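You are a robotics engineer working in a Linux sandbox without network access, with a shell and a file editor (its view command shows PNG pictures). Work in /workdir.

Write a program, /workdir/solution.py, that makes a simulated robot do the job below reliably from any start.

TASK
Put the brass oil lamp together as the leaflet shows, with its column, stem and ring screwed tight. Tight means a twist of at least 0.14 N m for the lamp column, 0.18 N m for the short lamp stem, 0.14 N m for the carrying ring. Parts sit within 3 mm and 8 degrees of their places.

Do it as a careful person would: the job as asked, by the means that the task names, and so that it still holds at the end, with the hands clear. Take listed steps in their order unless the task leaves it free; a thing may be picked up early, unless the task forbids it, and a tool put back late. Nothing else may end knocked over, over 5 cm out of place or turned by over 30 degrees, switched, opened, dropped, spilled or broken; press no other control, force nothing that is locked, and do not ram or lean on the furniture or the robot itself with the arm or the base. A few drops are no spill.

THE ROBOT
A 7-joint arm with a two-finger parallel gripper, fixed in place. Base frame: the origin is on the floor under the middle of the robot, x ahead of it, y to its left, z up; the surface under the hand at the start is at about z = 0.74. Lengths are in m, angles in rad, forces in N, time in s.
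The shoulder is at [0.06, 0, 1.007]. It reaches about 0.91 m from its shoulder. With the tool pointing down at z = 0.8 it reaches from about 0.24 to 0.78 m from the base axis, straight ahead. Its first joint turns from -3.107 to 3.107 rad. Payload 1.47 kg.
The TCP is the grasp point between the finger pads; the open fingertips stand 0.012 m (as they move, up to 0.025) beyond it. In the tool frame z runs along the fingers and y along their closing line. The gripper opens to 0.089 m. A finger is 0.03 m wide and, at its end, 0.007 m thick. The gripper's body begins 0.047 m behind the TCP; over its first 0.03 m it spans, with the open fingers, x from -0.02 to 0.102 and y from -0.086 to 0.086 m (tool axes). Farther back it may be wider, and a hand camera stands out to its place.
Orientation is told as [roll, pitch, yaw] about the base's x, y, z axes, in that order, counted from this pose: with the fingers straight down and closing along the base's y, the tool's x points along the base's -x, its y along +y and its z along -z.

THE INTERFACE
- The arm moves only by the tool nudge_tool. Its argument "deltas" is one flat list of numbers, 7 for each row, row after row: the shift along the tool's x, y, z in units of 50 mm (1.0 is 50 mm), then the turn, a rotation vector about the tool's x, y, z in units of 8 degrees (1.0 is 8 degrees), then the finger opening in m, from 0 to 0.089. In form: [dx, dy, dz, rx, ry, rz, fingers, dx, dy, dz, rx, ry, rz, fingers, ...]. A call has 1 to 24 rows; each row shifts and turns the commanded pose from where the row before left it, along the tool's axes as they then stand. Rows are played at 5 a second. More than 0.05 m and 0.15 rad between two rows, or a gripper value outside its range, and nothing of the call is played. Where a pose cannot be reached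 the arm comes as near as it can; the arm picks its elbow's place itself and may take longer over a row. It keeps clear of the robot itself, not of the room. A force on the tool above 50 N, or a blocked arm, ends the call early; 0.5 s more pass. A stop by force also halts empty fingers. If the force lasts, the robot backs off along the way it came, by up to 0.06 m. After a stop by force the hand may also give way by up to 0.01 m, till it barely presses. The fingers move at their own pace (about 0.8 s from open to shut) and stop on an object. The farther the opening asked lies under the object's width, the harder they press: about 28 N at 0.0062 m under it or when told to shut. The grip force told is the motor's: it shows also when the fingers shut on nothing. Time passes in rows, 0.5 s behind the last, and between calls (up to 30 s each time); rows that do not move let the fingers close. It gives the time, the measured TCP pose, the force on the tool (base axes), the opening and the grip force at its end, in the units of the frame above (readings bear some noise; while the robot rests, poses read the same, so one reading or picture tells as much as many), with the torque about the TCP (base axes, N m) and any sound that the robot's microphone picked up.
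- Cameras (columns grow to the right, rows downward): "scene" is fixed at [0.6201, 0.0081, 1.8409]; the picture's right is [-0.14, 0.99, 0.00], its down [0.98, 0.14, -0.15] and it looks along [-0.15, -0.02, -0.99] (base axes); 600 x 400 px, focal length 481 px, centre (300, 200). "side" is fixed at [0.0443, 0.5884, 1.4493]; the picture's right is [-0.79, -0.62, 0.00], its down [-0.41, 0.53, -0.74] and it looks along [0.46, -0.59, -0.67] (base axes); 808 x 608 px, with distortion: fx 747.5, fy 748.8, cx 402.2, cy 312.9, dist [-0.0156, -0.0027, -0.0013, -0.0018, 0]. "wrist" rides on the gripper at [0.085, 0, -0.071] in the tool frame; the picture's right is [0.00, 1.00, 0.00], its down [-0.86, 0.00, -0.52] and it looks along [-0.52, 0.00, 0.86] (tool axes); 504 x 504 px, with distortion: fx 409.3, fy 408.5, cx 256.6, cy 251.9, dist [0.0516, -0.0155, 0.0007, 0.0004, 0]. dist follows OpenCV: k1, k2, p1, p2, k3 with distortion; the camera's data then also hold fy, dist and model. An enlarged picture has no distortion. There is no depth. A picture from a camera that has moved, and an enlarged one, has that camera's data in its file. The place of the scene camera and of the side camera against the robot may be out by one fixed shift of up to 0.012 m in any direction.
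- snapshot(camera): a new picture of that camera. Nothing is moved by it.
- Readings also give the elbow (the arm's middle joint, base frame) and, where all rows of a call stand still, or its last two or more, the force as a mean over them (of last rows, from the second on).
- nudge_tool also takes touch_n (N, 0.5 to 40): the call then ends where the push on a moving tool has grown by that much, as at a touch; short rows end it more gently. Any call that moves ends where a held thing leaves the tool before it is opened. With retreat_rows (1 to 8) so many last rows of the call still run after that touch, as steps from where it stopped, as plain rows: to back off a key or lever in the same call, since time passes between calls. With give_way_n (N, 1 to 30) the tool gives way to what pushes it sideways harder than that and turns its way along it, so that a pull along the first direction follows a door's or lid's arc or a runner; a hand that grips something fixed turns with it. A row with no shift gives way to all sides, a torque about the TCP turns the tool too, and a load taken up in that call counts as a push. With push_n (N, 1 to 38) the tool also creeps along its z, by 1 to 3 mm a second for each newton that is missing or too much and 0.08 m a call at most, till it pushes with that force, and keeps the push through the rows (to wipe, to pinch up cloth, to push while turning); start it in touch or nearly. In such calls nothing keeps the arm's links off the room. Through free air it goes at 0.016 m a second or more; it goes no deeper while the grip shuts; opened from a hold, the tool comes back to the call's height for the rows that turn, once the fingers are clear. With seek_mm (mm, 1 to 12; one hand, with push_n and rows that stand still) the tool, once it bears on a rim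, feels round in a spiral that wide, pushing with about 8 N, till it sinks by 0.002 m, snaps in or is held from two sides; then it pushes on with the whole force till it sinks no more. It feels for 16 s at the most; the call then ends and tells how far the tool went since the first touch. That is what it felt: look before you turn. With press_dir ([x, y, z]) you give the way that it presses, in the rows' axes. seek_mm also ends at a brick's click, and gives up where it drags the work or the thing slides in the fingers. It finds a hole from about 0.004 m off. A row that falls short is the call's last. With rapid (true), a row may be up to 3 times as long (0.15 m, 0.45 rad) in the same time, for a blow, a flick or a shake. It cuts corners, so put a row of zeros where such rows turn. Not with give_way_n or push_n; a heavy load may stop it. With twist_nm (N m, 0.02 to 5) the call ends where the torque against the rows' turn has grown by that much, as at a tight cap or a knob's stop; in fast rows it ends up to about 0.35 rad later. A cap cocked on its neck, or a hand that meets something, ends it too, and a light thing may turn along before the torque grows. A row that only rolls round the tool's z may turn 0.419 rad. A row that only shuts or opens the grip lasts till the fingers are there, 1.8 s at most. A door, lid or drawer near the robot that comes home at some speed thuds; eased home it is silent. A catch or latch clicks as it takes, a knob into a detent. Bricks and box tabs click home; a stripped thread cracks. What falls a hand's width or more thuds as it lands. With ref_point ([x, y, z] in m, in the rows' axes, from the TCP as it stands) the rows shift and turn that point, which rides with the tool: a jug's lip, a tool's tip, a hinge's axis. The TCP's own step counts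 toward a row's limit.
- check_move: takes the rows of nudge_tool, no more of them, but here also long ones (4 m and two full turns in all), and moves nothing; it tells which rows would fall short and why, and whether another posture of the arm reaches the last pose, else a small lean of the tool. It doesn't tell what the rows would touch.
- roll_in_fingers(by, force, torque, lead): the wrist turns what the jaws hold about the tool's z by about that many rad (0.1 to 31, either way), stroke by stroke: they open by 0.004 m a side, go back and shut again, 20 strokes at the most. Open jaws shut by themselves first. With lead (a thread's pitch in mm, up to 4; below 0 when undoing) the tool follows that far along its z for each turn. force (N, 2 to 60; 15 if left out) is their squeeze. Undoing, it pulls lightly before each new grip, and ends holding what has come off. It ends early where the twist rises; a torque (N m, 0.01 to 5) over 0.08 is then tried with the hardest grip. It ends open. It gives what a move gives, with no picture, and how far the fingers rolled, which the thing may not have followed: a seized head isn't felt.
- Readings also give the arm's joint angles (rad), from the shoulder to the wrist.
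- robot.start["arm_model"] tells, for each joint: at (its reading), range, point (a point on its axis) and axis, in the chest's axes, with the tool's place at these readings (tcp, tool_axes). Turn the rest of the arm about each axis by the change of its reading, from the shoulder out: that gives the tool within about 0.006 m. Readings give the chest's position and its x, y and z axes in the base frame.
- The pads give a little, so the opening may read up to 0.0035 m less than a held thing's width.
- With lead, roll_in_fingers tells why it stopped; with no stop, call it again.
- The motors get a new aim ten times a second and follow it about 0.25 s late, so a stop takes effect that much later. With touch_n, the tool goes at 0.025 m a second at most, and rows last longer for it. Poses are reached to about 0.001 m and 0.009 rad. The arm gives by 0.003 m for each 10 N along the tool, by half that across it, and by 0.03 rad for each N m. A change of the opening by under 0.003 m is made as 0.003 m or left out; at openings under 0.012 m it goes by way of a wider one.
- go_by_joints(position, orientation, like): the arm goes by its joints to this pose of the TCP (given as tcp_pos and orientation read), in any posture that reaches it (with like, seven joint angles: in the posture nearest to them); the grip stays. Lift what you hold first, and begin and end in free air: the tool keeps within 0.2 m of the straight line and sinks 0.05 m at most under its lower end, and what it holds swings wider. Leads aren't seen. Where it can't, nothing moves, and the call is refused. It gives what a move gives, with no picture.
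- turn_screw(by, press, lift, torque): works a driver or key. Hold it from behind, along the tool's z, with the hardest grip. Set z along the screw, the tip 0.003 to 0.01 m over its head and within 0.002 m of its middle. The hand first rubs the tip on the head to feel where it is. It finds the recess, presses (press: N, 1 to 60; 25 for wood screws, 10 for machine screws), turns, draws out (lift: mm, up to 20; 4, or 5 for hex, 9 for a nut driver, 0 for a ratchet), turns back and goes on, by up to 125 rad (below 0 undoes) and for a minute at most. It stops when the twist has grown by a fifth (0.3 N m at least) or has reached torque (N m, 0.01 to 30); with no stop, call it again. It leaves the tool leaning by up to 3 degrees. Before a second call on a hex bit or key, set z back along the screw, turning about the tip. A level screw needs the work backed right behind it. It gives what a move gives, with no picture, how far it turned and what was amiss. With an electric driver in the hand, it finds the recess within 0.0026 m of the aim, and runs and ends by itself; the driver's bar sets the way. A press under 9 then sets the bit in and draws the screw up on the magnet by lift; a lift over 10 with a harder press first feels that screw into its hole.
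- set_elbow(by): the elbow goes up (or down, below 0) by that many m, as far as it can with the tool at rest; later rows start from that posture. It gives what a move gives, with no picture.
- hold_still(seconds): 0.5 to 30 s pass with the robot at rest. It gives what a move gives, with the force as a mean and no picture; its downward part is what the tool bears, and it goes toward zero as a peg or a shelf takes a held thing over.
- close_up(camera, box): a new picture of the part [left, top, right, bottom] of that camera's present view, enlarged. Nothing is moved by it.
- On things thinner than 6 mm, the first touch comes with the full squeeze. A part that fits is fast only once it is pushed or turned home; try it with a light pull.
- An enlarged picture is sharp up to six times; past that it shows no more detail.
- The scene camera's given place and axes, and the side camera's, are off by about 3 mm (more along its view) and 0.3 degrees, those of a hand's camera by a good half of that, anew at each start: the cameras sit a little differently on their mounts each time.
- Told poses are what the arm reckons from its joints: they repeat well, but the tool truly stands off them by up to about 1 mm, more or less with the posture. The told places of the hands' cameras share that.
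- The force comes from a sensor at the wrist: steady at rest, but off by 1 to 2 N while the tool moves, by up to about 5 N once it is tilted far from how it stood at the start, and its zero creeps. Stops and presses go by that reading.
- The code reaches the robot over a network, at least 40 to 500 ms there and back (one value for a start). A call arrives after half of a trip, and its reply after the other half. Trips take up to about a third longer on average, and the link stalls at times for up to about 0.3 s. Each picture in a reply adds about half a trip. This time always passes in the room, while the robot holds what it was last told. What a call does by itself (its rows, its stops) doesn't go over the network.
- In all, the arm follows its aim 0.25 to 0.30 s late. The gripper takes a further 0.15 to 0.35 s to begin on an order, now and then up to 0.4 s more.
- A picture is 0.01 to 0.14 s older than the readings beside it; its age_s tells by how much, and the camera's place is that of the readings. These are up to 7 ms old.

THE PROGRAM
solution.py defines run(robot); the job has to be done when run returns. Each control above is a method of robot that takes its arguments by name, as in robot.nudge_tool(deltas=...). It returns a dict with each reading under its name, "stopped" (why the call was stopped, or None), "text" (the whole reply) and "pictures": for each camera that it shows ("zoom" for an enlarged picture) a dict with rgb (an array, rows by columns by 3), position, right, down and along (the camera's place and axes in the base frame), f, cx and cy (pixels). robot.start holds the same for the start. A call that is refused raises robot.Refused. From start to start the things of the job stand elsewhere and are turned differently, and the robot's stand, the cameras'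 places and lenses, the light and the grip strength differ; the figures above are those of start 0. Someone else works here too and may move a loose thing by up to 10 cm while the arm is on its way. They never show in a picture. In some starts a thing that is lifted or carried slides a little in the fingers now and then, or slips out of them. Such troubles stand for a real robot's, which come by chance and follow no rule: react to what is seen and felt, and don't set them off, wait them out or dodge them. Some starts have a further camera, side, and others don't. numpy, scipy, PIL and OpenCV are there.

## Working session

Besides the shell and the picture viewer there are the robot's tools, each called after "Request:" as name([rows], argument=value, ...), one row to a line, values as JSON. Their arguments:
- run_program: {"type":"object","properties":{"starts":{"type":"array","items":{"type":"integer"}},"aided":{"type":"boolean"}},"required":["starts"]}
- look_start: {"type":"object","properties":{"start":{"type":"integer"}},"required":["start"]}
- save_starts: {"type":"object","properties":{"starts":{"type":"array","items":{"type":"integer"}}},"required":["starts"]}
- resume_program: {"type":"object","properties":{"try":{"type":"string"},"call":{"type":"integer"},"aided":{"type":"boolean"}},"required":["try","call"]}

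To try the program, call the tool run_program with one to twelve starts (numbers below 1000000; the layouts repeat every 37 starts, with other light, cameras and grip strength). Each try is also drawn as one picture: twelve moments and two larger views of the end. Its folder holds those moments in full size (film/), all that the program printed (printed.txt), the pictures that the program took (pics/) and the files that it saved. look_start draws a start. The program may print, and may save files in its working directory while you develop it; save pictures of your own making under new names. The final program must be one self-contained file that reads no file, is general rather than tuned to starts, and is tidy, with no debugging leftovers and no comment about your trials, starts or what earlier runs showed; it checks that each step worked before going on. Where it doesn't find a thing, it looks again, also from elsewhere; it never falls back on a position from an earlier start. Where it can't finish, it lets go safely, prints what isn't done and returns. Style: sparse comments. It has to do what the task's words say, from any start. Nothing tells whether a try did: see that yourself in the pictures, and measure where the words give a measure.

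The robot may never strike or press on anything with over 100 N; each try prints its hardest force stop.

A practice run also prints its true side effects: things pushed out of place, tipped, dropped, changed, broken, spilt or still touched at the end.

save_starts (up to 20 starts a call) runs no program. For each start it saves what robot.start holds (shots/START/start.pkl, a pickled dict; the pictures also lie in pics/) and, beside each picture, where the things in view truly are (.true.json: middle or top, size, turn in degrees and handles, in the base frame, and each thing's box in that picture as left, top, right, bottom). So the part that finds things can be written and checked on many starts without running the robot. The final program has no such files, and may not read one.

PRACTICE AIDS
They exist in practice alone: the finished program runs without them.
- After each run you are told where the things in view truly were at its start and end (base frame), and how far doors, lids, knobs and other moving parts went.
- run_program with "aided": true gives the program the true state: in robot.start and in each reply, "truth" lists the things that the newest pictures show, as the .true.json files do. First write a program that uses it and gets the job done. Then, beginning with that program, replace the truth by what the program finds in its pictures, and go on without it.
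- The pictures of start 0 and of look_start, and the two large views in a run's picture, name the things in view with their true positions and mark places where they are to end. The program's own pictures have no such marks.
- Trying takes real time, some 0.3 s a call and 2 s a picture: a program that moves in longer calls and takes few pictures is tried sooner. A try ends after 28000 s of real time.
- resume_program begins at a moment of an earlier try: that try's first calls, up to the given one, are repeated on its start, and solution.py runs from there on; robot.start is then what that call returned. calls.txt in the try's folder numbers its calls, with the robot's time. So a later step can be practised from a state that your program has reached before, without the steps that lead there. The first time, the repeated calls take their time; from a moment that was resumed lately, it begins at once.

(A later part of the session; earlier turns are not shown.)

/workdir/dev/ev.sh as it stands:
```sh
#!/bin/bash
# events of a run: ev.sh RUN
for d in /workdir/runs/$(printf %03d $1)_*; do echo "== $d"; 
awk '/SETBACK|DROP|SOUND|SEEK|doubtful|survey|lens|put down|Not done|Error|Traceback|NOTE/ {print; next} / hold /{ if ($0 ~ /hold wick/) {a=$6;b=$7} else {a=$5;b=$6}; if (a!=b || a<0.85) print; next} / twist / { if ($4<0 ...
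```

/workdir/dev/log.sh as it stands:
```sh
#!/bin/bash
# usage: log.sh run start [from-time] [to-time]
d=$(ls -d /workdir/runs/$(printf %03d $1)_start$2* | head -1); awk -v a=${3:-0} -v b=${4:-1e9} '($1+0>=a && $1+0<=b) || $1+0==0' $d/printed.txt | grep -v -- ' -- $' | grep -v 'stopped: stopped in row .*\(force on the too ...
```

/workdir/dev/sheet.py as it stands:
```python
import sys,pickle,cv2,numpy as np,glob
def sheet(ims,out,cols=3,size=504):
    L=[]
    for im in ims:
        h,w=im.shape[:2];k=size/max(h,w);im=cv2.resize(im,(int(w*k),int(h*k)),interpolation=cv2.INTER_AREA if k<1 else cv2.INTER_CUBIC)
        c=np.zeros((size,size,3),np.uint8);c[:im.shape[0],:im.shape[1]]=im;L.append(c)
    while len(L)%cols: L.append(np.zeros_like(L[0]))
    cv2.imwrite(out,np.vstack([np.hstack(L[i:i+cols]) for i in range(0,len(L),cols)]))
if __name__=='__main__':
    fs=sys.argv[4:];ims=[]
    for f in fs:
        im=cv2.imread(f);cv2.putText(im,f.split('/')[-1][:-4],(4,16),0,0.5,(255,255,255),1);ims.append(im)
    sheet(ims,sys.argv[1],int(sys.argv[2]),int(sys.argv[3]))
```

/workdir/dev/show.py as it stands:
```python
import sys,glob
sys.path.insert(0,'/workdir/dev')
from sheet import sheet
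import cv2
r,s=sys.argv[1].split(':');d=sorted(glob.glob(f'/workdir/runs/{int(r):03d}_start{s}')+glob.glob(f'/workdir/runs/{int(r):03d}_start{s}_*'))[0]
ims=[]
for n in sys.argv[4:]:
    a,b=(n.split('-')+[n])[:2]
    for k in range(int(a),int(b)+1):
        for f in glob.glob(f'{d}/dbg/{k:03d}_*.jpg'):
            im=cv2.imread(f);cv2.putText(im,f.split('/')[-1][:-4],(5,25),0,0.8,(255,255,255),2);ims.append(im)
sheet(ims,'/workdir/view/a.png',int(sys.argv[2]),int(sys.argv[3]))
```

```bash
cd /workdir && dev/ev.sh 27 | grep -v twist | grep -v "doubtful \[\]" | awk '!/cannot be taken/ || c++<2' | awk '!/NOTE posture/' | head -120
```

```text
== /workdir/runs/027_start4
 15.6 c17 survey; missing [] #1
 55.2 c35 lens 0.9699 [0.962 0.962 0.989 0.988 0.973 0.943] [-1.394 0.329 1.991] [0.323 0.121 -0.509] [0.615 0.256 0.741] [0.003 0.003 -0.] [-0.005 -1.103 0.62] 
 59.9 c38 NOTE vet ring [0.858 0.235 0.749] 7.754 7.754 
 181.6 c96 NOTE tight column True 0.199 0.22 7 
 233.4 c126 SEEK 52.45 0.1482 [-0.891 -0.427 0.148] stopped in row 2: it sank and bears again, or is held from two sides; the commanded pose is now the measured one 
 277.9 c155 SEEK 20.26 0.3547 [0.541 1.033 0.355] stopped in row 2: it sank and bears again, or is held from two sides; the commanded pose is now the measured one 
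 393.7 c217 NOTE tight stem True 0.253 0.3 6 
 430.9 c241 put down ring [0.353 0.435 0.748] 
 482.0 c266 SEEK 6.827 -0.4008 [-0.667 -0.532 -0.401] None 
 587.8 c315 NOTE tight ring True 0.189 0.2 4 
 743.4 c421 NOTE refused [0.525 1.018 0.173 1.005 0.417 1.114 1.477] [0.639 0.728 0.028 1.115 -0.033 1.171 -0.011] 2 
 792.0 c453 hold shade 0.8487 0.9855 [-19.654 0.127 -9.514] [0.031 -38.28 -0.049] 0.0021 #74
 792.0 c453 SETBACK the shade has shifted in the fingers 
 792.0 c453 NOTE refused [0.368 0.19 -0.059 1.82 0.061 0.794 -0.133] [0.087 0.109 0.105 2.376 -0.493 -0.38 0.34] 2 
 809.9 c465 SOUND .761]
 821.6 c473 NOTE astray shade 0.3093 [-0.003 0.001 -0.006] [1.414 6.338 6.594] #80
 821.6 c473 SETBACK the shade does not sit in its place 
 839.4 c484 hold shade 0.832 0.9566 [-4.661 0.007 6.535] [-0.135 1.047 1.195] 0.0021 #84
 875.0 c496 SEEK 8.841 8.644 [-1.845 1.041 8.644] None 
 876.8 c497 SETBACK the shade does not go in 
 905.6 c507 SEEK 8.417 8.208 [0.991 2.989 8.208] None 
 907.6 c508 SETBACK the shade does not go in 
 909.6 c511 hold shade 0.8462 0.8462 [-0.334 -0.028 0.041] [0.05 -0.093 -0.032] 0.0021 #91
 930.8 c518 SEEK 8.363 -7.661 [-4.346 -2.632 -7.661] stopped in row 2: it sank and bears again, or is held from two sides; the commanded pose is now the measured one 
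 948.6 c534 survey; missing ['shade'] #95
1005.5 c574 SETBACK no shade is to be found 
1015.6 c585 survey; missing ['shade'] #116
1080.8 c626 SETBACK no shade is to be found 
1092.7 c637 survey; missing ['shade'] #137
1155.3 c678 SETBACK no shade is to be found 
1165.1 c689 survey; missing ['shade'] #158
1227.9 c730 SETBACK no shade is to be found 
1238.8 c741 survey; missing ['shade'] #179
1304.6 c782 SETBACK no shade is to be found 
1315.9 c793 survey; missing ['shade'] #200
1381.8 c834 SETBACK no shade is to be found 
1392.5 c845 survey; missing ['shade'] #221
1457.2 c886 SETBACK no shade is to be found 
1467.7 c897 survey; missing ['shade'] #242
1533.6 c938 SETBACK no shade is to be found 
1544.4 c949 survey; missing ['shade'] #263
1610.0 c990 SETBACK no shade is to be found 
1622.2 c1001 survey; missing ['shade'] #284
1679.0 c1034 doubtful [('wick block', 0.6, array([0.433, 0.546, 0.75])), ('wick block', 0.6, array([0.431, 0.544, 0.749]))] #300
1690.1 c1042 SETBACK no shade is to be found 
1701.5 c1053 survey; missing ['shade'] #305
1767.4 c1094 SETBACK no shade is to be found 
1777.8 c1105 survey; missing ['shade'] #326
1844.1 c1146 SETBACK no shade is to be found 
Not done: shade; no shade is to be found.
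== /workdir/runs/027_start7
 15.6 c17 survey; missing ['ring'] #1
 55.8 c34 lens 0.9573 [0.969 0.931 0.989 0.981 0.963 0.917] [-1.117 1.186 -1.479] [-0.043 0.142 -0.12] [0.509 0.101 0.74] [-0.004 -0.008 0.] [0.873 -0.178 0.57] 
 97.1 c56 SEEK 8.778 0.5369 [0.136 1.162 0.537] stopped in row 2: it sank and bears again, or is held from two sides; the commanded pose is now the measured one 
 172.5 c88 NOTE tight column True 0.189 0.19 2 
 199.1 c106 DROP time_s: 199.1
 199.1 c106 SETBACK the font slipped out of the fingers 
 209.5 c117 survey; missing ['ring'] #16
 225.4 c124 SETBACK the font is not where it was 
 227.7 c126 doubtful [('font', 0.1, array([0.318, 0.393, 0.758])), ('font', 0.82, array([0.255, 0.463, 0.758]))] #20
 250.9 c140 hold font 0.2637 0.9065 [3.073 0.004 4.289] [0.379 0.855 -2.342] 0.08 #25
 250.9 c140 SETBACK the font has shifted in the fingers 
 297.5 c167 DROP time_s: 297.5
 297.5 c167 SETBACK the lid slipped out of the fingers 
 307.2 c178 survey; missing ['ring'] #34
 482.4 c270 NOTE tight stem True 0.223 0.23 7 
 500.5 c287 survey; missing ['ring'] #51
 532.6 c303 doubtful [('ring', 0.91, array([0.869, 0.095, 0.748]))] #59
 670.9 c377 NOTE tight ring True 0.169 0.17 7 
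 858.5 c511 hold shade 0.8092 0.8092 [-0.428 -0.01 0.052] [0.054 -0.456 0.145] 0.002 #97
 901.5 c543 hold shade 0.8501 0.9375 [-5.146 -0.024 -2.197] [-0.044 -10.141 -0.064] 0.002 #105
 901.5 c543 SETBACK the shade has shifted in the fingers 
 930.2 c553 SEEK 20.9 17.41 [-2.201 -0.875 17.407] None 
 946.2 c555 SEEK 17.25 11.95 [0.228 -0.947 11.952] stopped in row 2: it sank and bears again, or is held from two sides; the commanded pose is now the measured one 
 953.2 c557 SEEK 10.48 4.177 [-1.212 -0.936 4.177] stopped in row 2: it sank and bears again, or is held from two sides; the commanded pose is now the measured one 
 956.8 c559 SETBACK the shade does not go in 
 983.3 c569 SEEK 19.36 18.61 [0.44 -0.834 18.611] None 
 984.7 c570 SETBACK the shade does not go in 
 991.2 c577 SETBACK the lamp is not where it was 
1011.8 c591 SEEK 22.91 6.88 [-3.819 -0.624 6.88] stopped in row 2: it sank and bears again, or is held from two sides; the commanded pose is now the measured one 
1030.9 c593 SEEK 6.88 6.659 [-2.247 0.496 6.659] None 
1032.9 c594 SETBACK the shade does not go in 
1044.4 c599 put down shade [0.376 0.23 0.768] 
1067.3 c613 NOTE refused [0.834 -0.456 0.014 2.608 -1.457 0.309 -1.354] [0.063 -1.008 0.02 2.658 -0.354 -0.078 0.222] 2 
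1079.1 c623 hold shade 0.3372 0.4314 [-10.976 -0.077 -12.491] [-0.133 -21.266 -0.255] 0.002 #122
1079.1 c623 SETBACK the shade is not seen in the fingers 
1081.5 c626 hold shade 0.2684 0.5604 [24.171 -1.658 9.079] [0.23 35.78 -0.595] 0.002 #123
1081.5 c626 SETBACK the shade is not seen in the fingers 
1093.8 c631 put down shade [0.424 0.265 0.768] 
1116.1 c646 hold shade 0.6111 0.8747 [0.388 -0.198 6.404] [1.382 11.807 -2.034] 0.002 #126
1122.6 c649 put down shade [0.473 0.3 0.768] 
1160.5 c673 SETBACK the lamp is not where it was 
1161.9 c674 NOTE refused [-0.101 -0.565 0.309 2.56 2.293 0.056 -2.164] [0.091 -0.673 0.011 2.343 0.289 0.868 -0.554] 2 
1171.3 c681 NOTE refused [0.115 -0.663 -0.003 2.424 0.293 0.778 -0.572] [-0.191 -0.546 0.379 2.544 2.507 0.059 -2.349] 2 
1177.4 c686 hold shade 0.2927 0.7439 [-2.748 -0.619 -11.306] [0.663 -22.186 0.872] 0.002 #133
1177.4 c686 SETBACK the shade has shifted in the fingers 
1190.3 c691 put down shade [0.483 0.286 0.768] 
1197.3 c696 doubtful [('shade', 0.31, array([0.483, 0.286, 0.768])), ('shade', 0.95, array([0.483, 0.31 , 0.746]))] #134
1197.3 c697 SETBACK the shade cannot be taken where it lies 
1201.2 c701 SETBACK the shade cannot be taken where it lies 
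```

View /workdir/runs/027_start4/film.png

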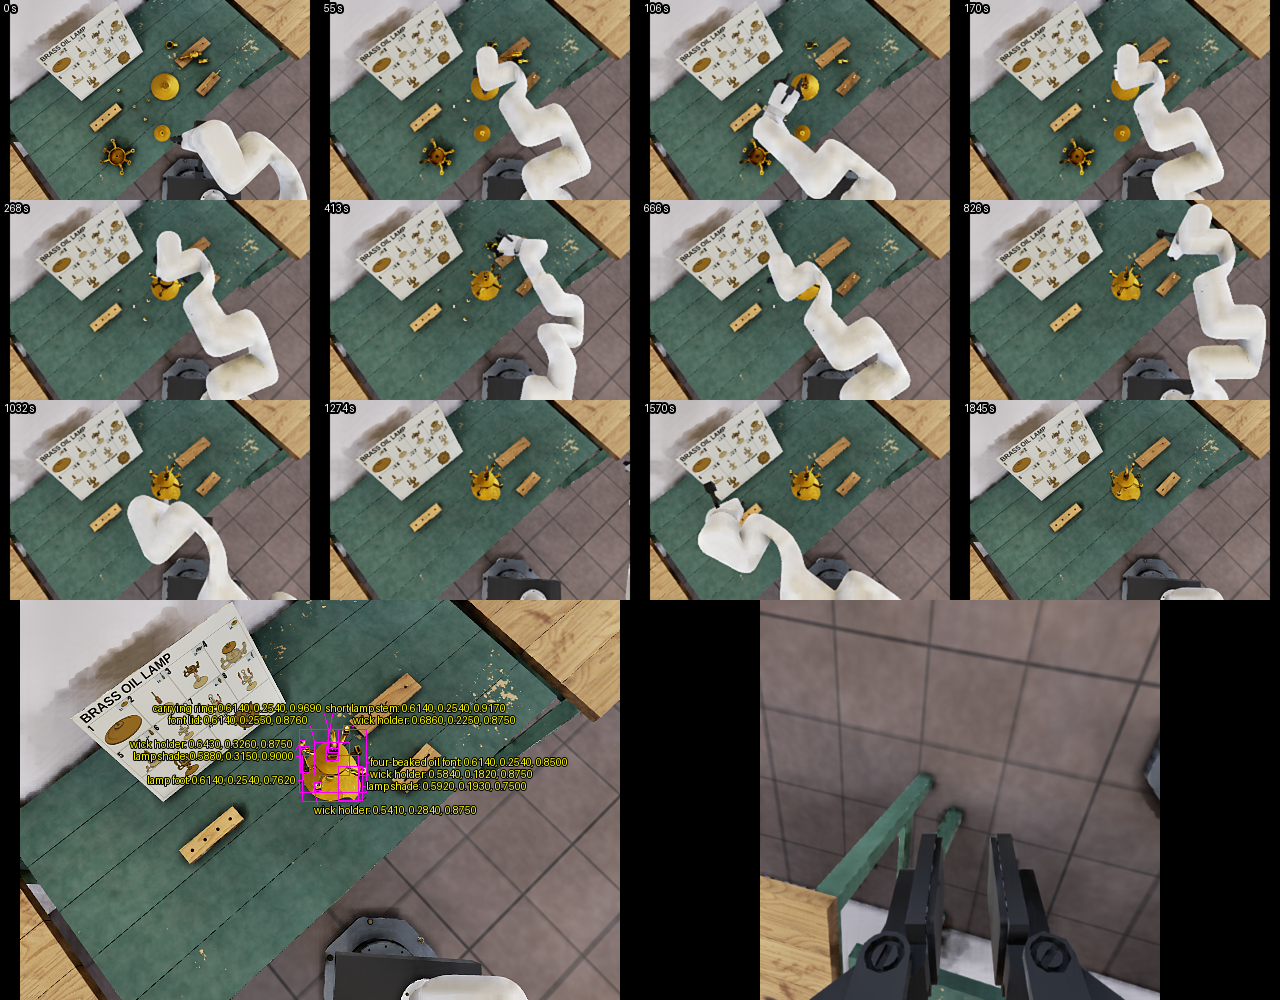

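View /workdir/runs/027_start7/film.png

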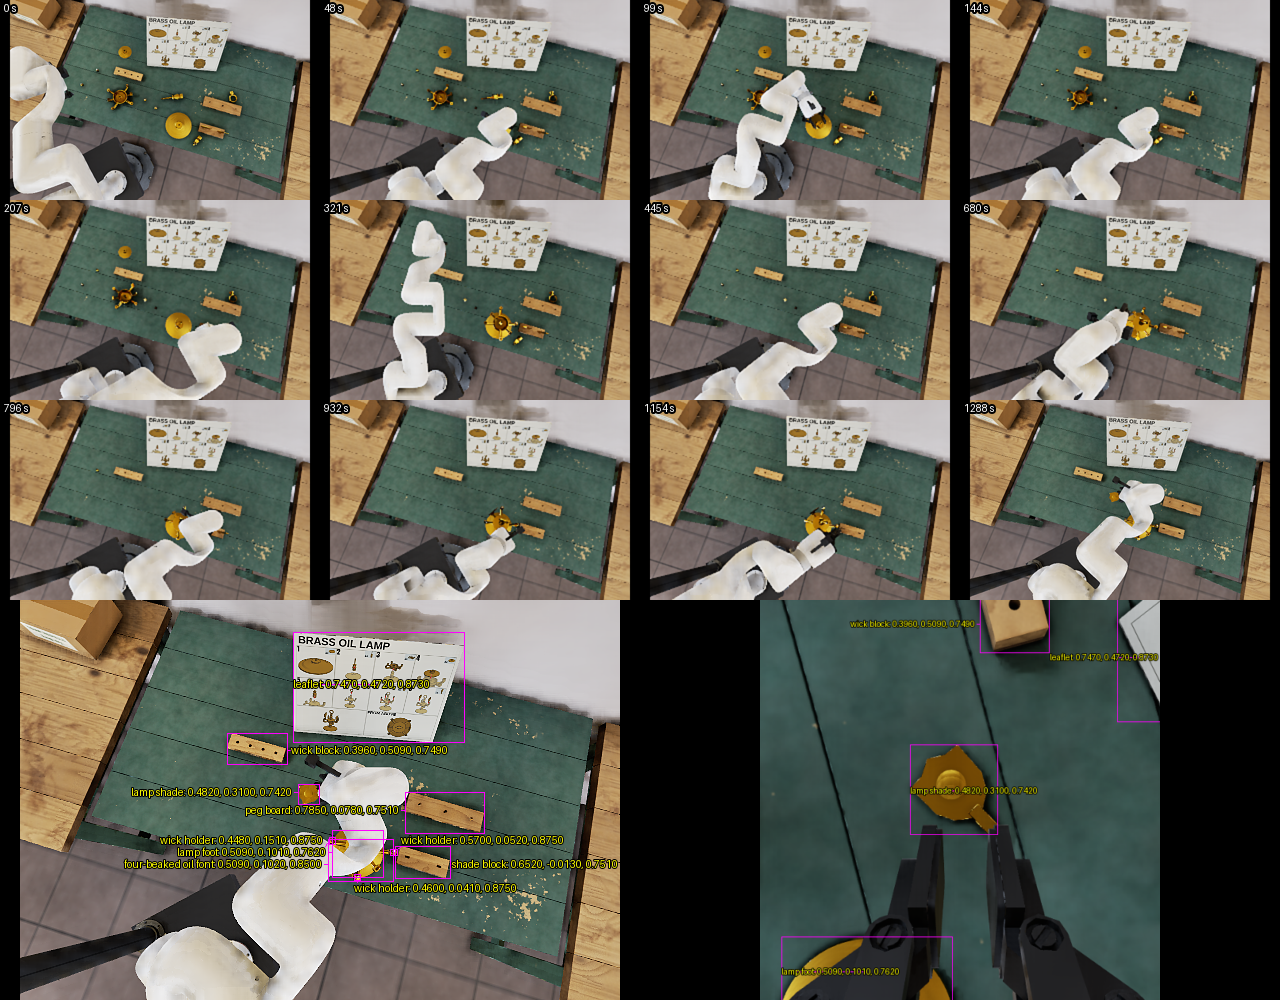

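```bash
cd /workdir && dev/log.sh 27 4 770 950 | grep -v "^[a-z]"
```

```text
 771.8 c441 locate shade 0.9843 [0.605 0.059 0.793] 0.1707 #71
 771.8 c441 plan shade 1.23 7 
 778.5 c444 pick shade 0.9559 [-0.048 -0.085 -0.228] lean 20.11 [0.004 0.008] 0.002 [-0.049 0.627 0.045 1.375 0.197 1.419 -2.524] #72
 784.8 c447 shut 0.0021 24.6 [0.3 0.2 -1.] [0.305 -0.434 -1.911] 
 786.8 c449 hold shade 0.9141 0.9141 [-0.027 0.024 -0.161] [-0.103 0.434 -0.087] 0.0021 #73
 792.0 c453 hold shade 0.8487 0.9855 [-19.654 0.127 -9.514] [0.031 -38.28 -0.049] 0.0021 #74
 792.0 c453 SETBACK the shade has shifted in the fingers 
 792.0 c453 NOTE refused [0.368 0.19 -0.059 1.82 0.061 0.794 -0.133] [0.087 0.109 0.105 2.376 -0.493 -0.38 0.34] 2 
 796.8 c457 hold shade 0.9857 0.9857 [0.014 0.03 0.048] [0.004 -0.013 0.019] 0.0021 #75
 799.2 c460 hold shade 0.9857 0.9857 [-0.013 0.009 0.016] [0.004 -0.014 -0.011] 0.0021 #76
 799.2 c460 target 0.7113 [-1.972 -0.512 -0.134] [-0.026 0.043 -1.053] [0.182 0.176 0.03 2.402 -0.37 -0.466 0.227] #77
 806.2 c463 sink False 4.324 [1.4 0.5 -0.3] [-0.07 0.18 0.01] 
 808.3 c464 sink False -2.176 [1.6 0.3 -0.2] [-0.06 0.2 0.04] 
 809.9 c465 SOUND .761]
 815.7 c470 track 0.7686 [-0.989 -1.128 0.] 
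 815.7 c470 font turned 0.8865 -0.2569 0 
 815.7 c470 sits shade 0.3055 [0.522 -0.347 -1.347] [-0.163 0.038 -2.756] #78
 821.6 c473 track 0.8149 [-0.533 -0.566 -0.] 
 821.6 c473 font turned 0.8296 0.1897 0 
 821.6 c473 sits shade 0.1547 [0.002 0.058 -6.509] [0.056 -0.083 -0.247] #79
 821.6 c473 NOTE astray shade 0.3093 [-0.003 0.001 -0.006] [1.414 6.338 6.594] #80
 821.6 c473 SETBACK the shade does not sit in its place 
 825.8 c475 doubtful [] #81
 825.8 c476 locate shade 0.9918 [0.674 0.001 0.793] 0.1551 #82
 825.8 c476 plan shade 1.411 7 
 831.1 c479 pick shade 0.9894 [-0.238 -0.414 -0.795] lean 0.2336 [-0.008 0.008] 0.002 [0.002 0.527 0.01 1.534 -0.002 1.079 -2.447] #83
 837.3 c482 shut 0.0021 24.2 [0.5 0.7 -0.3] [-0.169 -0.416 -0.207] 
 839.4 c484 hold shade 0.832 0.9566 [-4.661 0.007 6.535] [-0.135 1.047 1.195] 0.0021 #84
 848.1 c489 hold shade 0.9421 0.9421 [-0.172 -0.007 0.153] [-0.033 0.055 -0.124] 0.0021 #85
 850.6 c492 hold shade 0.9223 0.9223 [-0.055 0.039 0.157] [-0.068 0.121 -0.02] 0.0021 #86
 850.6 c492 target 0.8318 [0.144 -0.416 0.056] [0.272 -0.325 -0.133] [0.531 0.602 0.003 1.15 0.005 1.415 0.113] #87
 857.5 c495 sink True 8.841 [0.2 0.3 0.2] [-0.05 0.03 0.] 
 875.0 c496 SEEK 8.841 8.644 [-1.845 1.041 8.644] None 
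 876.8 c497 SETBACK the shade does not go in 
 878.2 c500 hold shade 0.9472 0.9472 [-0.283 -0.02 0.109] [0.039 -0.158 -0.04] 0.0021 #88
 880.7 c503 hold shade 0.8666 0.8666 [-0.07 -0.001 0.086] [-0.164 0.078 -0.041] 0.0021 #89
 880.7 c503 target 0.8196 [0.176 -0.587 0.172] [0.239 -0.284 -0.132] [0.517 0.602 0.023 1.15 -0.002 1.412 0.112] #90
 888.2 c506 sink True 8.417 [0.3 0.5 0.1] [-0.08 0.04 0.01] 
 905.6 c507 SEEK 8.417 8.208 [0.991 2.989 8.208] None 
 907.6 c508 SETBACK the shade does not go in 
 909.6 c511 hold shade 0.8462 0.8462 [-0.334 -0.028 0.041] [0.05 -0.093 -0.032] 0.0021 #91
 913.3 c514 hold shade 0.8754 0.8754 [-0.024 0.028 0.153] [0.012 0.015 0.046] 0.0021 #92
 913.3 c514 target 0.8275 [-0.282 -0.533 -0.191] [0.286 -0.088 -0.18] [0.508 0.602 0.037 1.15 -0.009 1.412 0.12] #93
 920.7 c517 sink True 8.363 [0.1 0.4 0.2] [-0.08 0.01 0.] 
 930.8 c518 stopped: stopped in row 2: it sank and bears again, or is held from two sides; the commanded pose i [0.2 0.1 0.] [-0.12 0.05 0.01] 
 930.8 c518 SEEK 8.363 -7.661 [-4.346 -2.632 -7.661] stopped in row 2: it sank and bears again, or is held from two sides; the commanded pose is now the measured one 
 937.2 c523 track 0.8702 [-0.072 0.254 0.] 
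 937.2 c523 font turned 0.8708 -0.04532 0 
 937.2 c523 sits shade 0.938 [0.007 -0.267 0.376] [-0.114 0.392 1.555] #94
 948.6 c534 survey; missing ['shade'] #95
Not done: shade; no shade is to be found.
```

```bash
cd /workdir && dev/log.sh 27 7 835 1200 | grep -v "^[a-z]"
```

```text
 838.3 c499 track 0.88 [0.211 0.253 -0.] 
 838.3 c499 font turned 0.8246 -0.02992 0 
 838.3 c499 sits wick holder 0.8969 [-0.083 -0.255 0.094] [-0.093 -0.073 0.] #94
 843.7 c503 locate shade 0.9874 [0.621 0.02 0.792] 0.05039 #95
 843.7 c503 plan shade 1.397 5 
 850.4 c506 pick shade 0.9021 [0.276 0.448 0.878] lean 19.86 [-0.008 0.008] 0.002 [-0.101 0.682 0.014 1.29 0.216 1.44 0.648] #96
 856.5 c509 shut 0.002 24.1 [0. 0.1 0.] [-0.63 -0.523 -0.614] 
 858.5 c511 hold shade 0.8092 0.8092 [-0.428 -0.01 0.052] [0.054 -0.456 0.145] 0.002 #97
 865.0 c516 hold shade 0.9439 0.9439 [-0.217 0.053 0.23] [-0.202 0.018 0.144] 0.002 #98
 867.5 c519 hold shade 0.9559 0.9559 [-0.02 -0.052 0.084] [0.155 0.279 -0.095] 0.002 #99
 867.5 c519 target 0.8362 [1.008 0.376 -0.051] [0.186 -0.337 -0.283] [0.264 0.34 0.054 1.553 0.072 1.583 0.243] #100
 874.6 c522 sink False 3.292 [-0.3 -0.3 -0.7] [0.04 -0.04 -0.03] 
 876.4 c523 sink False -0.1691 [-0.9 -0.6 1.6] [0.05 0.08 -0.04] 
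 881.5 c528 track 0.8378 [-0.406 0.08 -0.] 
 881.5 c528 font turned 0.8301 -0.2194 0 
 881.5 c528 sits shade 0.9124 [-0.06 0.068 -0.132] [-0.11 0.081 0.54] #101
 884.7 c531 locate shade 0.979 [0.684 -0.044 0.792] 0.1067 #102
 884.7 c531 plan shade 1.582 6 
 889.5 c534 pick shade 0.977 [0.381 0.282 0.82] lean 19.98 [0.008 0.008] 0.002 [0.136 0.377 -0.124 1.876 -0.332 0.67 1.047] #103
 895.8 c537 shut 0.002 24.1 [0. 0.3 -0.2] [-0.233 0.077 -0.49] 
 897.8 c539 hold shade 0.8889 0.8889 [-0.028 -0.002 0.072] [-0.21 0.051 -0.212] 0.002 #104
 901.5 c543 hold shade 0.8501 0.9375 [-5.146 -0.024 -2.197] [-0.044 -10.141 -0.064] 0.002 #105
 901.5 c543 SETBACK the shade has shifted in the fingers 
 904.5 c546 hold shade 0.9231 0.9231 [-0.046 0.018 0.024] [-0.009 -0.051 0.041] 0.002 #106
 907.1 c549 hold shade 0.9356 0.9356 [-0.058 0.018 -0.045] [-0.013 -0.033 0.048] 0.002 #107
 907.1 c549 target 0.7794 [0.942 0.894 -0.489] [0.2 -0.025 -0.291] [0.07 -0.414 0.012 2.641 -0.031 0.396 0.066] #108
 912.7 c552 sink True 20.9 [0.3 0.1 0.6] [-0.03 -0.05 -0.02] 
 930.2 c553 SEEK 20.9 17.41 [-2.201 -0.875 17.407] None 
 931.6 c554 sink True 17.25 [0.2 1.5 0.5] [0.03 -0.11 0.14] 
 946.2 c555 stopped: stopped in row 2: it sank and bears again, or is held from two sides; the commanded pose i [0.2 1.1 1.1] [-0.01 -0.08 0.02] 
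 946.2 c555 SEEK 17.25 11.95 [0.228 -0.947 11.952] stopped in row 2: it sank and bears again, or is held from two sides; the commanded pose is now the measured one 
 948.1 c556 sink True 10.48 [0.3 0.8 -0.8] [-0.05 -0.03 0.01] 
 953.2 c557 stopped: stopped in row 2: it sank and bears again, or is held from two sides; the commanded pose i [-0.3 0.2 0.4] [-0.05 -0.01 -0.02] 
 953.2 c557 SEEK 10.48 4.177 [-1.212 -0.936 4.177] stopped in row 2: it sank and bears again, or is held from two sides; the commanded pose is now the measured one 
 954.8 c558 sink True 4.174 [-0.2 0.4 0.9] [-0.04 -0.03 -0.03] 
 956.8 c559 SETBACK the shade does not go in 
 958.0 c562 hold shade 0.9244 0.9244 [0.125 -0.012 0.164] [-0.041 -0.07 0.04] 0.002 #109
 960.5 c565 hold shade 0.9282 0.9282 [-0.022 -0.031 0.052] [-0.06 -0.066 0.032] 0.002 #110
 960.5 c565 target 0.7471 [4.946 0.974 -0.048] [0.078 0.038 3.11] [0.07 -0.412 0.009 2.641 -0.019 0.396 0.047] #111
 965.9 c568 sink True 19.36 [-0.4 0.3 0.7] [-0.05 -0.03 -0.04] 
 983.3 c569 SEEK 19.36 18.61 [0.44 -0.834 18.611] None 
 984.7 c570 SETBACK the shade does not go in 
 985.9 c573 hold shade 0.9289 0.9289 [-0.103 -0.008 0.033] [-0.042 0.041 0.044] 0.002 #112
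 988.5 c576 hold shade 0.9211 0.9211 [-0.055 -0.029 0.036] [-0.027 -0.042 -0.01] 0.002 #113
 988.5 c576 target 0.4124 [-2.171 0.039 0.029] [-0.077 -0.001 -1.556] [0.068 -0.412 0.012 2.639 -0.016 0.396 0.044] #114
 991.2 c577 SETBACK the lamp is not where it was 
 994.9 c581 track 0.8358 [-1.097 0.293 0.] 
 994.9 c581 font turned 0.7938 5.558 0 
 997.6 c584 hold shade 0.8823 0.8823 [0.011 -0.022 0.033] [-0.002 -0.065 -0.031] 0.002 #115
1000.1 c587 hold shade 0.909 0.909 [0.036 0.007 0.072] [0.022 -0.024 -0.016] 0.002 #116
1000.1 c587 target 0.8569 [-0.795 1.119 -0.49] [0.287 -0.086 -0.515] [0.075 -0.384 -0.009 2.616 0.113 0.394 -0.18] #117
1005.5 c590 sink True 22.91 [-0.1 0.3 0.9] [-0.1 -0.03 -0.07] 
1011.8 c591 stopped: stopped in row 2: it sank and bears again, or is held from two sides; the commanded pose i [-0.3 0.5 0.1] [-0.07 -0.03 -0.06] 
1011.8 c591 SEEK 22.91 6.88 [-3.819 -0.624 6.88] stopped in row 2: it sank and bears again, or is held from two sides; the commanded pose is now the measured one 
1013.5 c592 sink True 6.88 [-0.6 0.4 0.7] [-0.06 -0.02 -0.05] 
1030.9 c593 SEEK 6.88 6.659 [-2.247 0.496 6.659] None 
1032.9 c594 SETBACK the shade does not go in 
1044.4 c599 put down shade [0.376 0.23 0.768] 
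1049.8 c604 locate shade 0.882 [0.378 0.23 0.766] 81.42 #118
1049.8 c604 plan shade 5.132 13 
1056.8 c607 pick shade 0.8456 [0.971 0.004 -1.361] lean 41.39 [-0.008 0.008] 0.002 [0.836 -0.302 0.054 2.955 -1.737 0.461 -0.763] #119
1063.3 c610 shut 0.002 24.3 [-0.2 0.5 0.4] [-0.097 0.44 -0.339] 
1065.3 c612 hold shade nan nan [-0.106 0.005 -0.169] [-0.001 0.205 0.008] 0.002 #120
1067.3 c613 NOTE refused [0.834 -0.456 0.014 2.608 -1.457 0.309 -1.354] [0.063 -1.008 0.02 2.658 -0.354 -0.078 0.222] 2 
1076.6 c620 hold shade nan nan [0.136 -0.04 0.238] [-0.011 -0.261 -0.042] 0.002 #121
1079.1 c623 hold shade 0.3372 0.4314 [-10.976 -0.077 -12.491] [-0.133 -21.266 -0.255] 0.002 #122
1079.1 c623 SETBACK the shade is not seen in the fingers 
1081.5 c626 hold shade 0.2684 0.5604 [24.171 -1.658 9.079] [0.23 35.78 -0.595] 0.002 #123
1081.5 c626 SETBACK the shade is not seen in the fingers 
1093.8 c631 put down shade [0.424 0.265 0.768] 
1101.1 c637 locate shade 0.9181 [0.427 0.266 0.769] 91.31 #124
1101.1 c637 plan shade 6.936 13 
1108.0 c641 pick shade 0.6149 [-0.113 -0.082 1.607] lean 1.237 [-0.008 0.008] 0.002 [0.482 0.023 0.195 2.445 -0.019 0.653 -2.602] #125
1114.1 c644 shut 0.002 24.6 [-0.1 -0.2 -0.2] [0.446 -0.73 -0.173] 
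1116.1 c646 hold shade 0.6111 0.8747 [0.388 -0.198 6.404] [1.382 11.807 -2.034] 0.002 #126
1122.6 c649 put down shade [0.473 0.3 0.768] 
1130.5 c655 locate shade 0.8824 [0.475 0.3 0.766] 81.35 #127
1130.5 c655 plan shade 4.224 13 
1138.1 c659 pick shade 0.9191 [0.537 0.105 -1.485] lean 21.3 [-0.008 0.008] 0.002 [0.44 0.059 0.25 2.517 -0.7 0.314 -1.97] #128
1144.7 c662 shut 0.002 24.6 [-0.3 0.1 0.] [0.669 -0.359 -0.536] 
1146.7 c664 hold shade nan nan [-0.024 -0.04 -0.036] [-0.035 0.08 -0.021] 0.002 #129
1154.8 c669 hold shade nan nan [0.025 -0.003 0.042] [-0.001 -0.084 -0.002] 0.002 #130
1157.3 c672 hold shade nan nan [-0.01 0.017 -0.017] [-0.002 0.028 0.019] 0.002 #131
1157.3 c672 target 0.3184 [1.594 1.332 0.025] [0.002 -0.011 0.653] [-0.283 -0.394 0.44 2.592 2.522 0.175 -2.396] #132
1160.5 c673 SETBACK the lamp is not where it was 
1161.9 c674 NOTE refused [-0.101 -0.565 0.309 2.56 2.293 0.056 -2.164] [0.091 -0.673 0.011 2.343 0.289 0.868 -0.554] 2 
1169.4 c680 track 0.7873 [-1.727 0.505 -0.] 
1169.4 c680 font turned 0.8632 -2.414 0 
1171.3 c681 NOTE refused [0.115 -0.663 -0.003 2.424 0.293 0.778 -0.572] [-0.191 -0.546 0.379 2.544 2.507 0.059 -2.349] 2 
1177.4 c686 hold shade 0.2927 0.7439 [-2.748 -0.619 -11.306] [0.663 -22.186 0.872] 0.002 #133
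1177.4 c686 SETBACK the shade has shifted in the fingers 
1190.3 c691 put down shade [0.483 0.286 0.768] 
1197.3 c696 doubtful [('shade', 0.31, array([0.483, 0.286, 0.768])), ('shade', 0.95, array([0.483, 0.31 , 0.746]))] #134
1197.3 c697 locate shade 0.993 [0.483 0.311 0.743] 90.35 #135
1197.3 c697 plan shade inf 0 
1197.3 c697 plan shade inf 0 
1197.3 c697 SETBACK the shade cannot be taken where it lies 
Not done: shade; the shade cannot be taken where it lies.
```

```bash
cd /workdir && python3 dev/show.py 27:4 4 380 72-79 83-86 && cp view/a.png view/b.png && python3 dev/show.py 27:7 4 380 96-100 103-108 111
```

```text
(no output)
```

View /workdir/view/b.png

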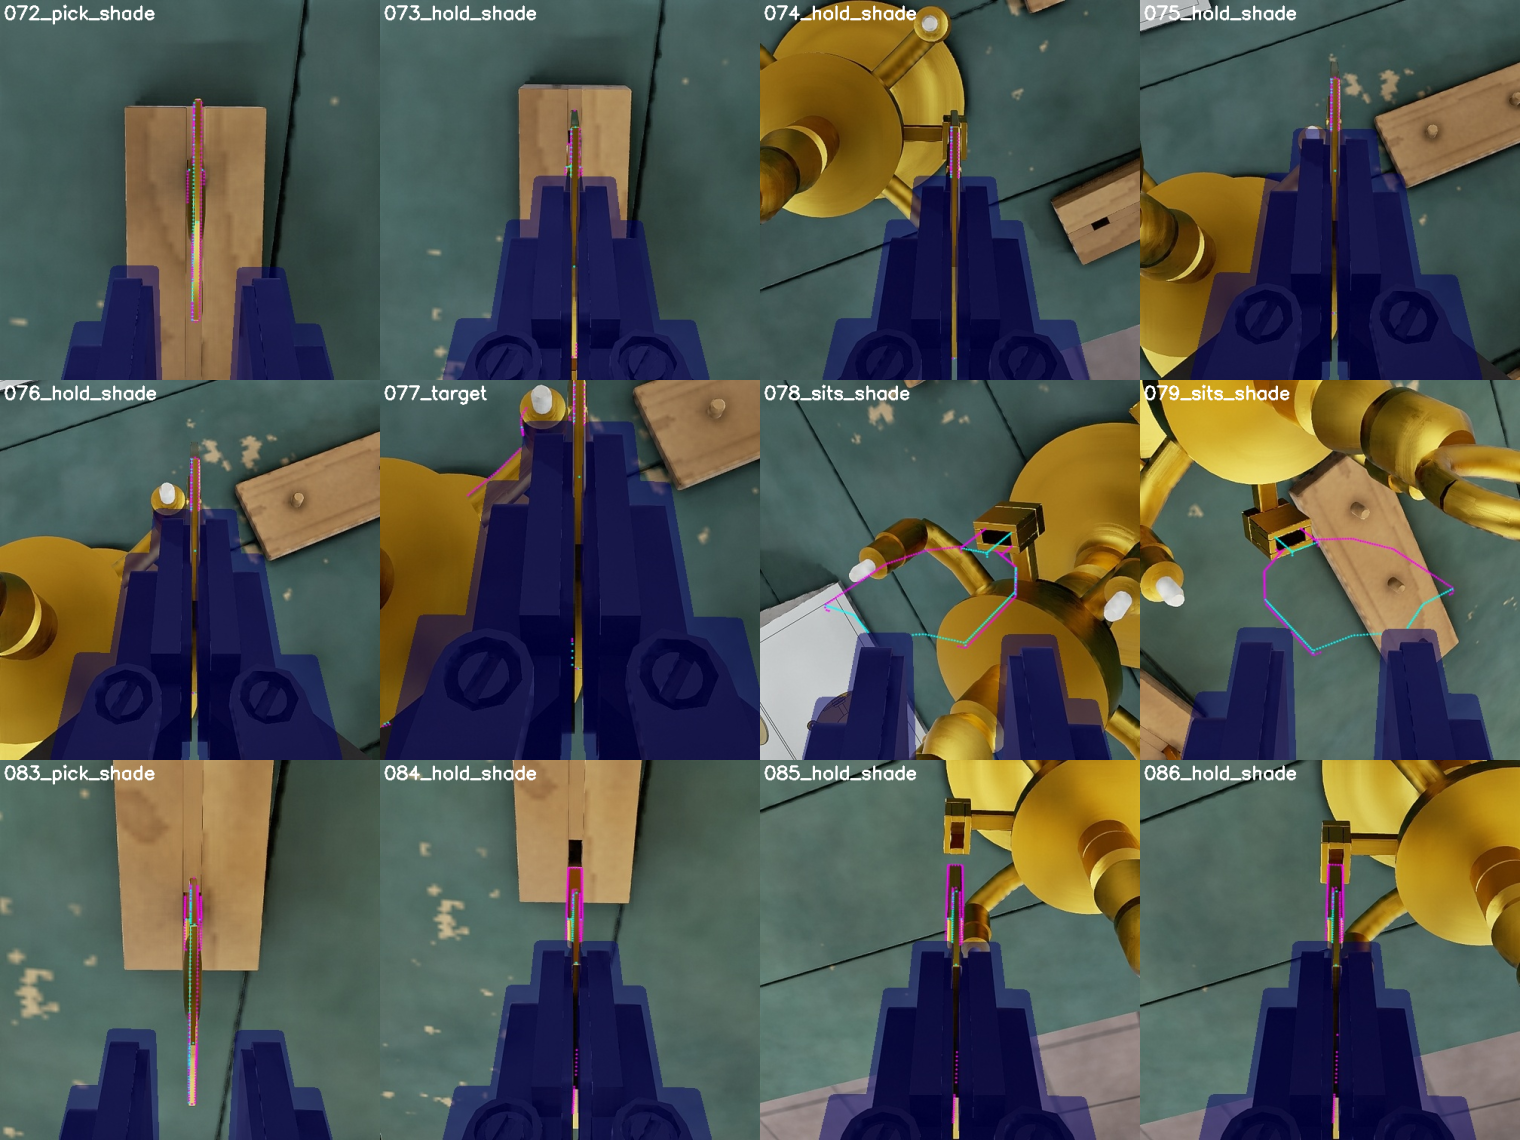

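View /workdir/view/a.png

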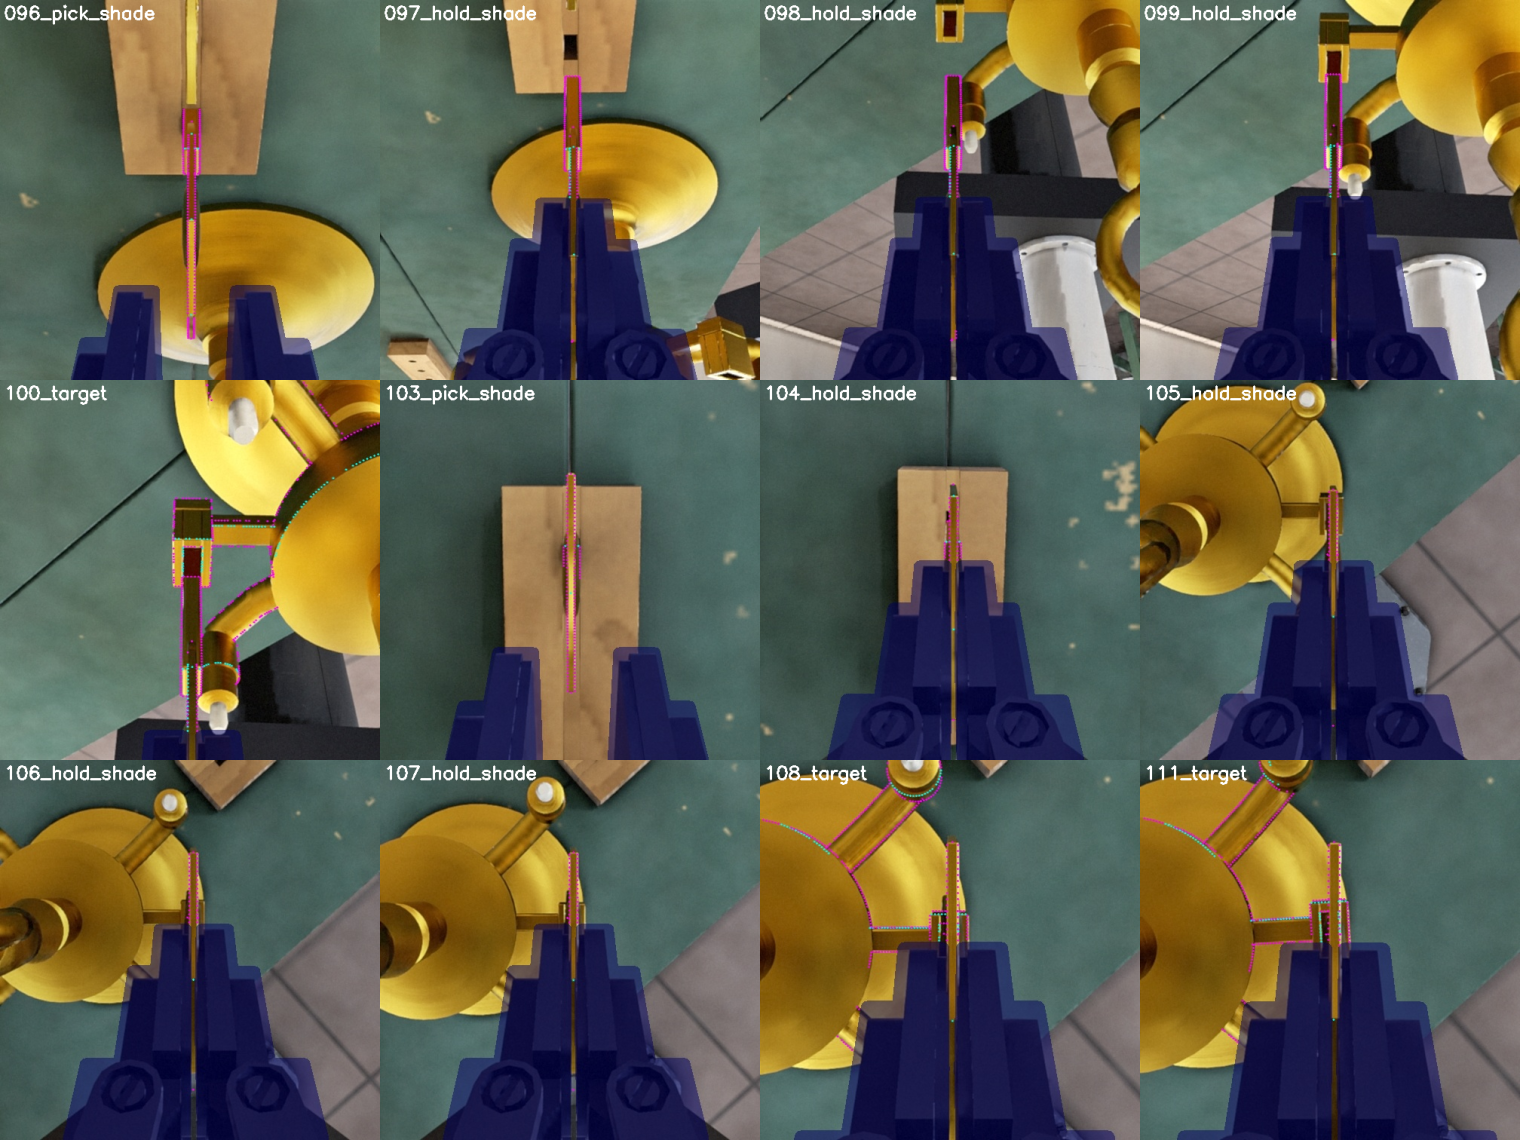

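```bash
cd /workdir && dev/log.sh 27 7 176 330 | cut -c1-220; sed -n 100,108p runs/027_start7/calls.txt | cut -c1-250
```

```text
 179.2 c94 track 0.8372 [-0.285 0.145 -0.] 
 179.2 c94 sits column 0.8982 [0.134 0.3 0.076] [0.004 -0.033 0.] #11
 183.3 c96 doubtful [] #12
 183.3 c97 locate font 0.9044 [0.291 0.402 0.758] 0.03891 #13
 183.3 c97 plan font 0.3923 0 
 188.2 c100 pick font 0.8026 [0.143 -0.007 -0.008] lean 0.1679 [0. 0.014] 0.08 [0.972 0.208 0.079 2.255 -0.031 0.677 -1.841] #14
 195.1 c103 shut 0.0796 27.7 [-0.3 -0.4 0.1] [0.133 0.019 0.603] 
 197.1 c105 hold font 0.933 0.933 [-0.287 0.008 0.038] [-0.191 -0.001 0.006] 0.0796 #15
 199.1 c106 stopped: the held thing left the tool; the commanded pose is now the measured one [1.9 -3. 4.4] [0.25 0.12 0.02] 
 199.1 c106 DROP time_s: 199.1
tcp_pos: [0.3955, 0.3427, 0.8918]
orientation: [0.08, -0.046, -0.55]
ft_force: [1.9, -3.0, 4.4]
wrist_torque: [0.25, 0.12, 0.02]
grip_width: 0.0636
grip_force: 1.8
joint angles: [0.853, 0.073, -0.045, 2.211, -0.035, 0.771, -1.763]
elbow: [0.1099, 0.053, 1.295]
chest position: [0.0001, -0.0015, 1.0068]
chest axes: [[1.0, -0.0008, 0.0001], [0.0008, 1.0, 0.0014], [-0.0001, -0.0014, 1.0]]
stopped: the held thing left the tool; the commanded pose is now the measured one 
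 199.1 c106 SETBACK the font slipped out of the fingers 
 209.5 c117 survey; missing ['ring'] #16
 219.5 c120 doubtful [] #17
 219.5 c121 locate font 0.9128 [0.318 0.393 0.758] 0.05405 #18
 219.5 c121 plan font 1.172 3 
 225.4 c124 pick font 0.07396 [-0.006 -0.003 -0.124] lean 20.21 [0. 0.014] 0.08 [0.74 0.34 0.094 2.066 0.367 0.92 -2.25] #19
 225.4 c124 SETBACK the font is not where it was 
 227.7 c126 doubtful [('font', 0.1, array([0.318, 0.393, 0.758])), ('font', 0.82, array([0.255, 0.463, 0.758]))] #20
 230.4 c128 doubtful [] #21
 230.4 c129 locate font 0.8876 [0.256 0.464 0.757] 0.03282 #22
 230.4 c129 plan font 2.159 13 
 239.1 c132 pick font 0.8276 [0.043 -0.072 -0.295] lean 0.1746 [0. 0.014] 0.08 [1.155 0.316 0.016 2.098 -0.005 0.724 1.456] #23
 245.6 c135 shut 0.0796 27.9 [0.3 -0.6 0.] [-0.131 -0.336 0.718] 
 247.6 c137 hold font 0.942 0.942 [0.041 0.01 -0.147] [-0.144 -0.052 0.198] 0.0796 #24
 250.9 c140 hold font 0.2637 0.9065 [3.073 0.004 4.289] [0.379 0.855 -2.342] 0.08 #25
 250.9 c140 SETBACK the font has shifted in the fingers 
 253.9 c143 hold font 0.9066 0.9066 [-0.004 -0.019 0.013] [0.03 -0.02 -0.057] 0.08 #26
 256.4 c146 hold font 0.901 0.901 [-0.03 -0.027 0.029] [0.034 -0.048 -0.031] 0.08 #27
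 256.4 c146 target 0.7639 [-0.088 0.157 -0.319] [0. -0. -0.] [0.36 -0.007 -0.134 2.119 0.005 1.03 1.581] #28
 263.7 c149 sink False 52.52 [-0.1 -0.1 -3.6] [0.01 -0.01 -0.01] 
 268.9 c150 sink False -0.2767 [-0.8 -0.3 0.4] [0.01 0.08 0.] 
 275.1 c155 track 0.8225 [0.168 0.454 -0.] 
 275.1 c155 font turned 0.8559 0.1936 0 
 275.1 c155 sits font 0.8672 [0.332 0.183 -0.559] [-0.029 0. 0.006] #29
 280.0 c157 doubtful [] #30
 280.0 c158 locate lid 0.9535 [0.442 0.654 0.75] 0.04001 #31
 280.0 c158 plan lid 1.219 2 
 285.4 c161 pick lid 0.9304 [-0.124 0.23 -0.547] lean 19.97 [-0.004 0.007] 0.024 [1.045 0.86 -0.005 1.312 0.01 0.623 -0.014] #32
 292.4 c164 shut 0.0237 27.2 [-0.8 -0.7 4.4] [-0.045 0.406 1.886] 
 295.2 c166 hold lid 0.94 0.94 [0.606 -0.049 0.091] [0.006 0.201 0.002] 0.0237 #33
 297.5 c167 stopped: the held thing left the tool; the commanded pose is now the measured one [0.4 0.1 -0.3] [0.01 0.03 0.01] 
 297.5 c167 DROP time_s: 297.5
tcp_pos: [0.3778, 0.6603, 0.8118]
orientation: [-0.056, 0.366, -2.183]
ft_force: [0.4, 0.1, -0.3]
wrist_torque: [0.01, 0.03, 0.01]
grip_width: 0.0
grip_force: 22.8
joint angles: [1.134, 0.845, -0.016, 1.382, 0.012, 0.543, 0.148]
elbow: [0.1679, 0.23, 1.1618]
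chest position: [-0.0, 0.0001, 1.0069]
chest axes: [[1.0, 0.0, 0.0], [0.0, 1.0, 0.0], [0.0, 0.0, 1.0]]
stopped: the held thing left the tool; the commanded pose is now the measured one 
 297.5 c167 SETBACK the lid slipped out of the fingers 
 307.2 c178 survey; missing ['ring'] #34
 316.1 c181 doubtful [] #35
 316.1 c182 locate lid 0.9347 [0.406 0.658 0.75] 0.05665 #36
 316.1 c182 plan lid 1.268 4 
 321.0 c185 pick lid 0.9555 [-0.114 -0.043 0.062] lean 9.894 [-0.004 0.008] 0.024 [1.072 1.004 0.007 0.981 0.037 0.99 -0.25] #37
 326.9 c188 shut 0.0241 27.6 [-0.1 -0.2 2.7] [-0.393 -0.376 1.192] 
 328.9 c190 hold lid 0.9652 0.9652 [-0.213 -0.068 0.351] [-0.055 0.153 -0.01] 0.0241 #38
Not done: shade; the shade cannot be taken where it lies.
100 188.5 s close_up
101 189.9 s nudge_tool
102 192.7 s nudge_tool
103 195.1 s nudge_tool
104 197.1 s nudge_tool
105 197.4 s close_up
106 199.1 s go_by_joints
107 202.2 s go_by_joints
108 202.4 s close_up
```

```bash
cd /workdir && python3 dev/show.py 27:7 3 500 135 118 124 23-25; cat dev/dl.py dev/st.py
```

```text
from viz import *
def loadpic(f):
    d=pickle.load(open(f,'rb'));rgb=cv2.imdecode(d['jpg'],1)
    p=Picture(rgb,d['C'],d['f'],*(d['middle']+0.5),np.unpackbits(d['seen'])[:rgb.shape[0]*rgb.shape[1]].reshape(rgb.shape[:2]));p.tool=d['tool']
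    al=[Thing(k,T) for k,T,f in d['all']]
    for t,x in zip(al,d['all']): t.fitted=x[2]
    return p,[Thing(*x) for x in d['shown']],al
def rundir(r): return sorted(glob.glob(f'/workdir/runs/{int(r):03d}_*'))[0]
def pk(r,n): return loadpic(f'{rundir(r)}/dbg/{n:03d}.pkl')
"""load a saved job state offline"""
import sys,glob,pickle
sys.path.insert(0,'/workdir/dev')
src=open('/workdir/dev/lamp.py').read()
exec(src)
import types
dbg=open('/workdir/dev/dbg.py').read()
_J={}
exec(dbg[dbg.index('def _restore'):dbg.index('_run = run')])
np.set_printoptions(precision=3, suppress=True, linewidth=200)
def rd(r,s): return sorted(glob.glob(f'/workdir/runs/{int(r):03d}_start{s}')+glob.glob(f'/workdir/runs/{int(r):03d}_start{s}_*'))[0]
def state(r,s,c):
    j=_restore(f'{rd(r,s)}/state_{c}.pkl',None)
    j.arm.__dict__.setdefault("shunned",[])
    return j
```

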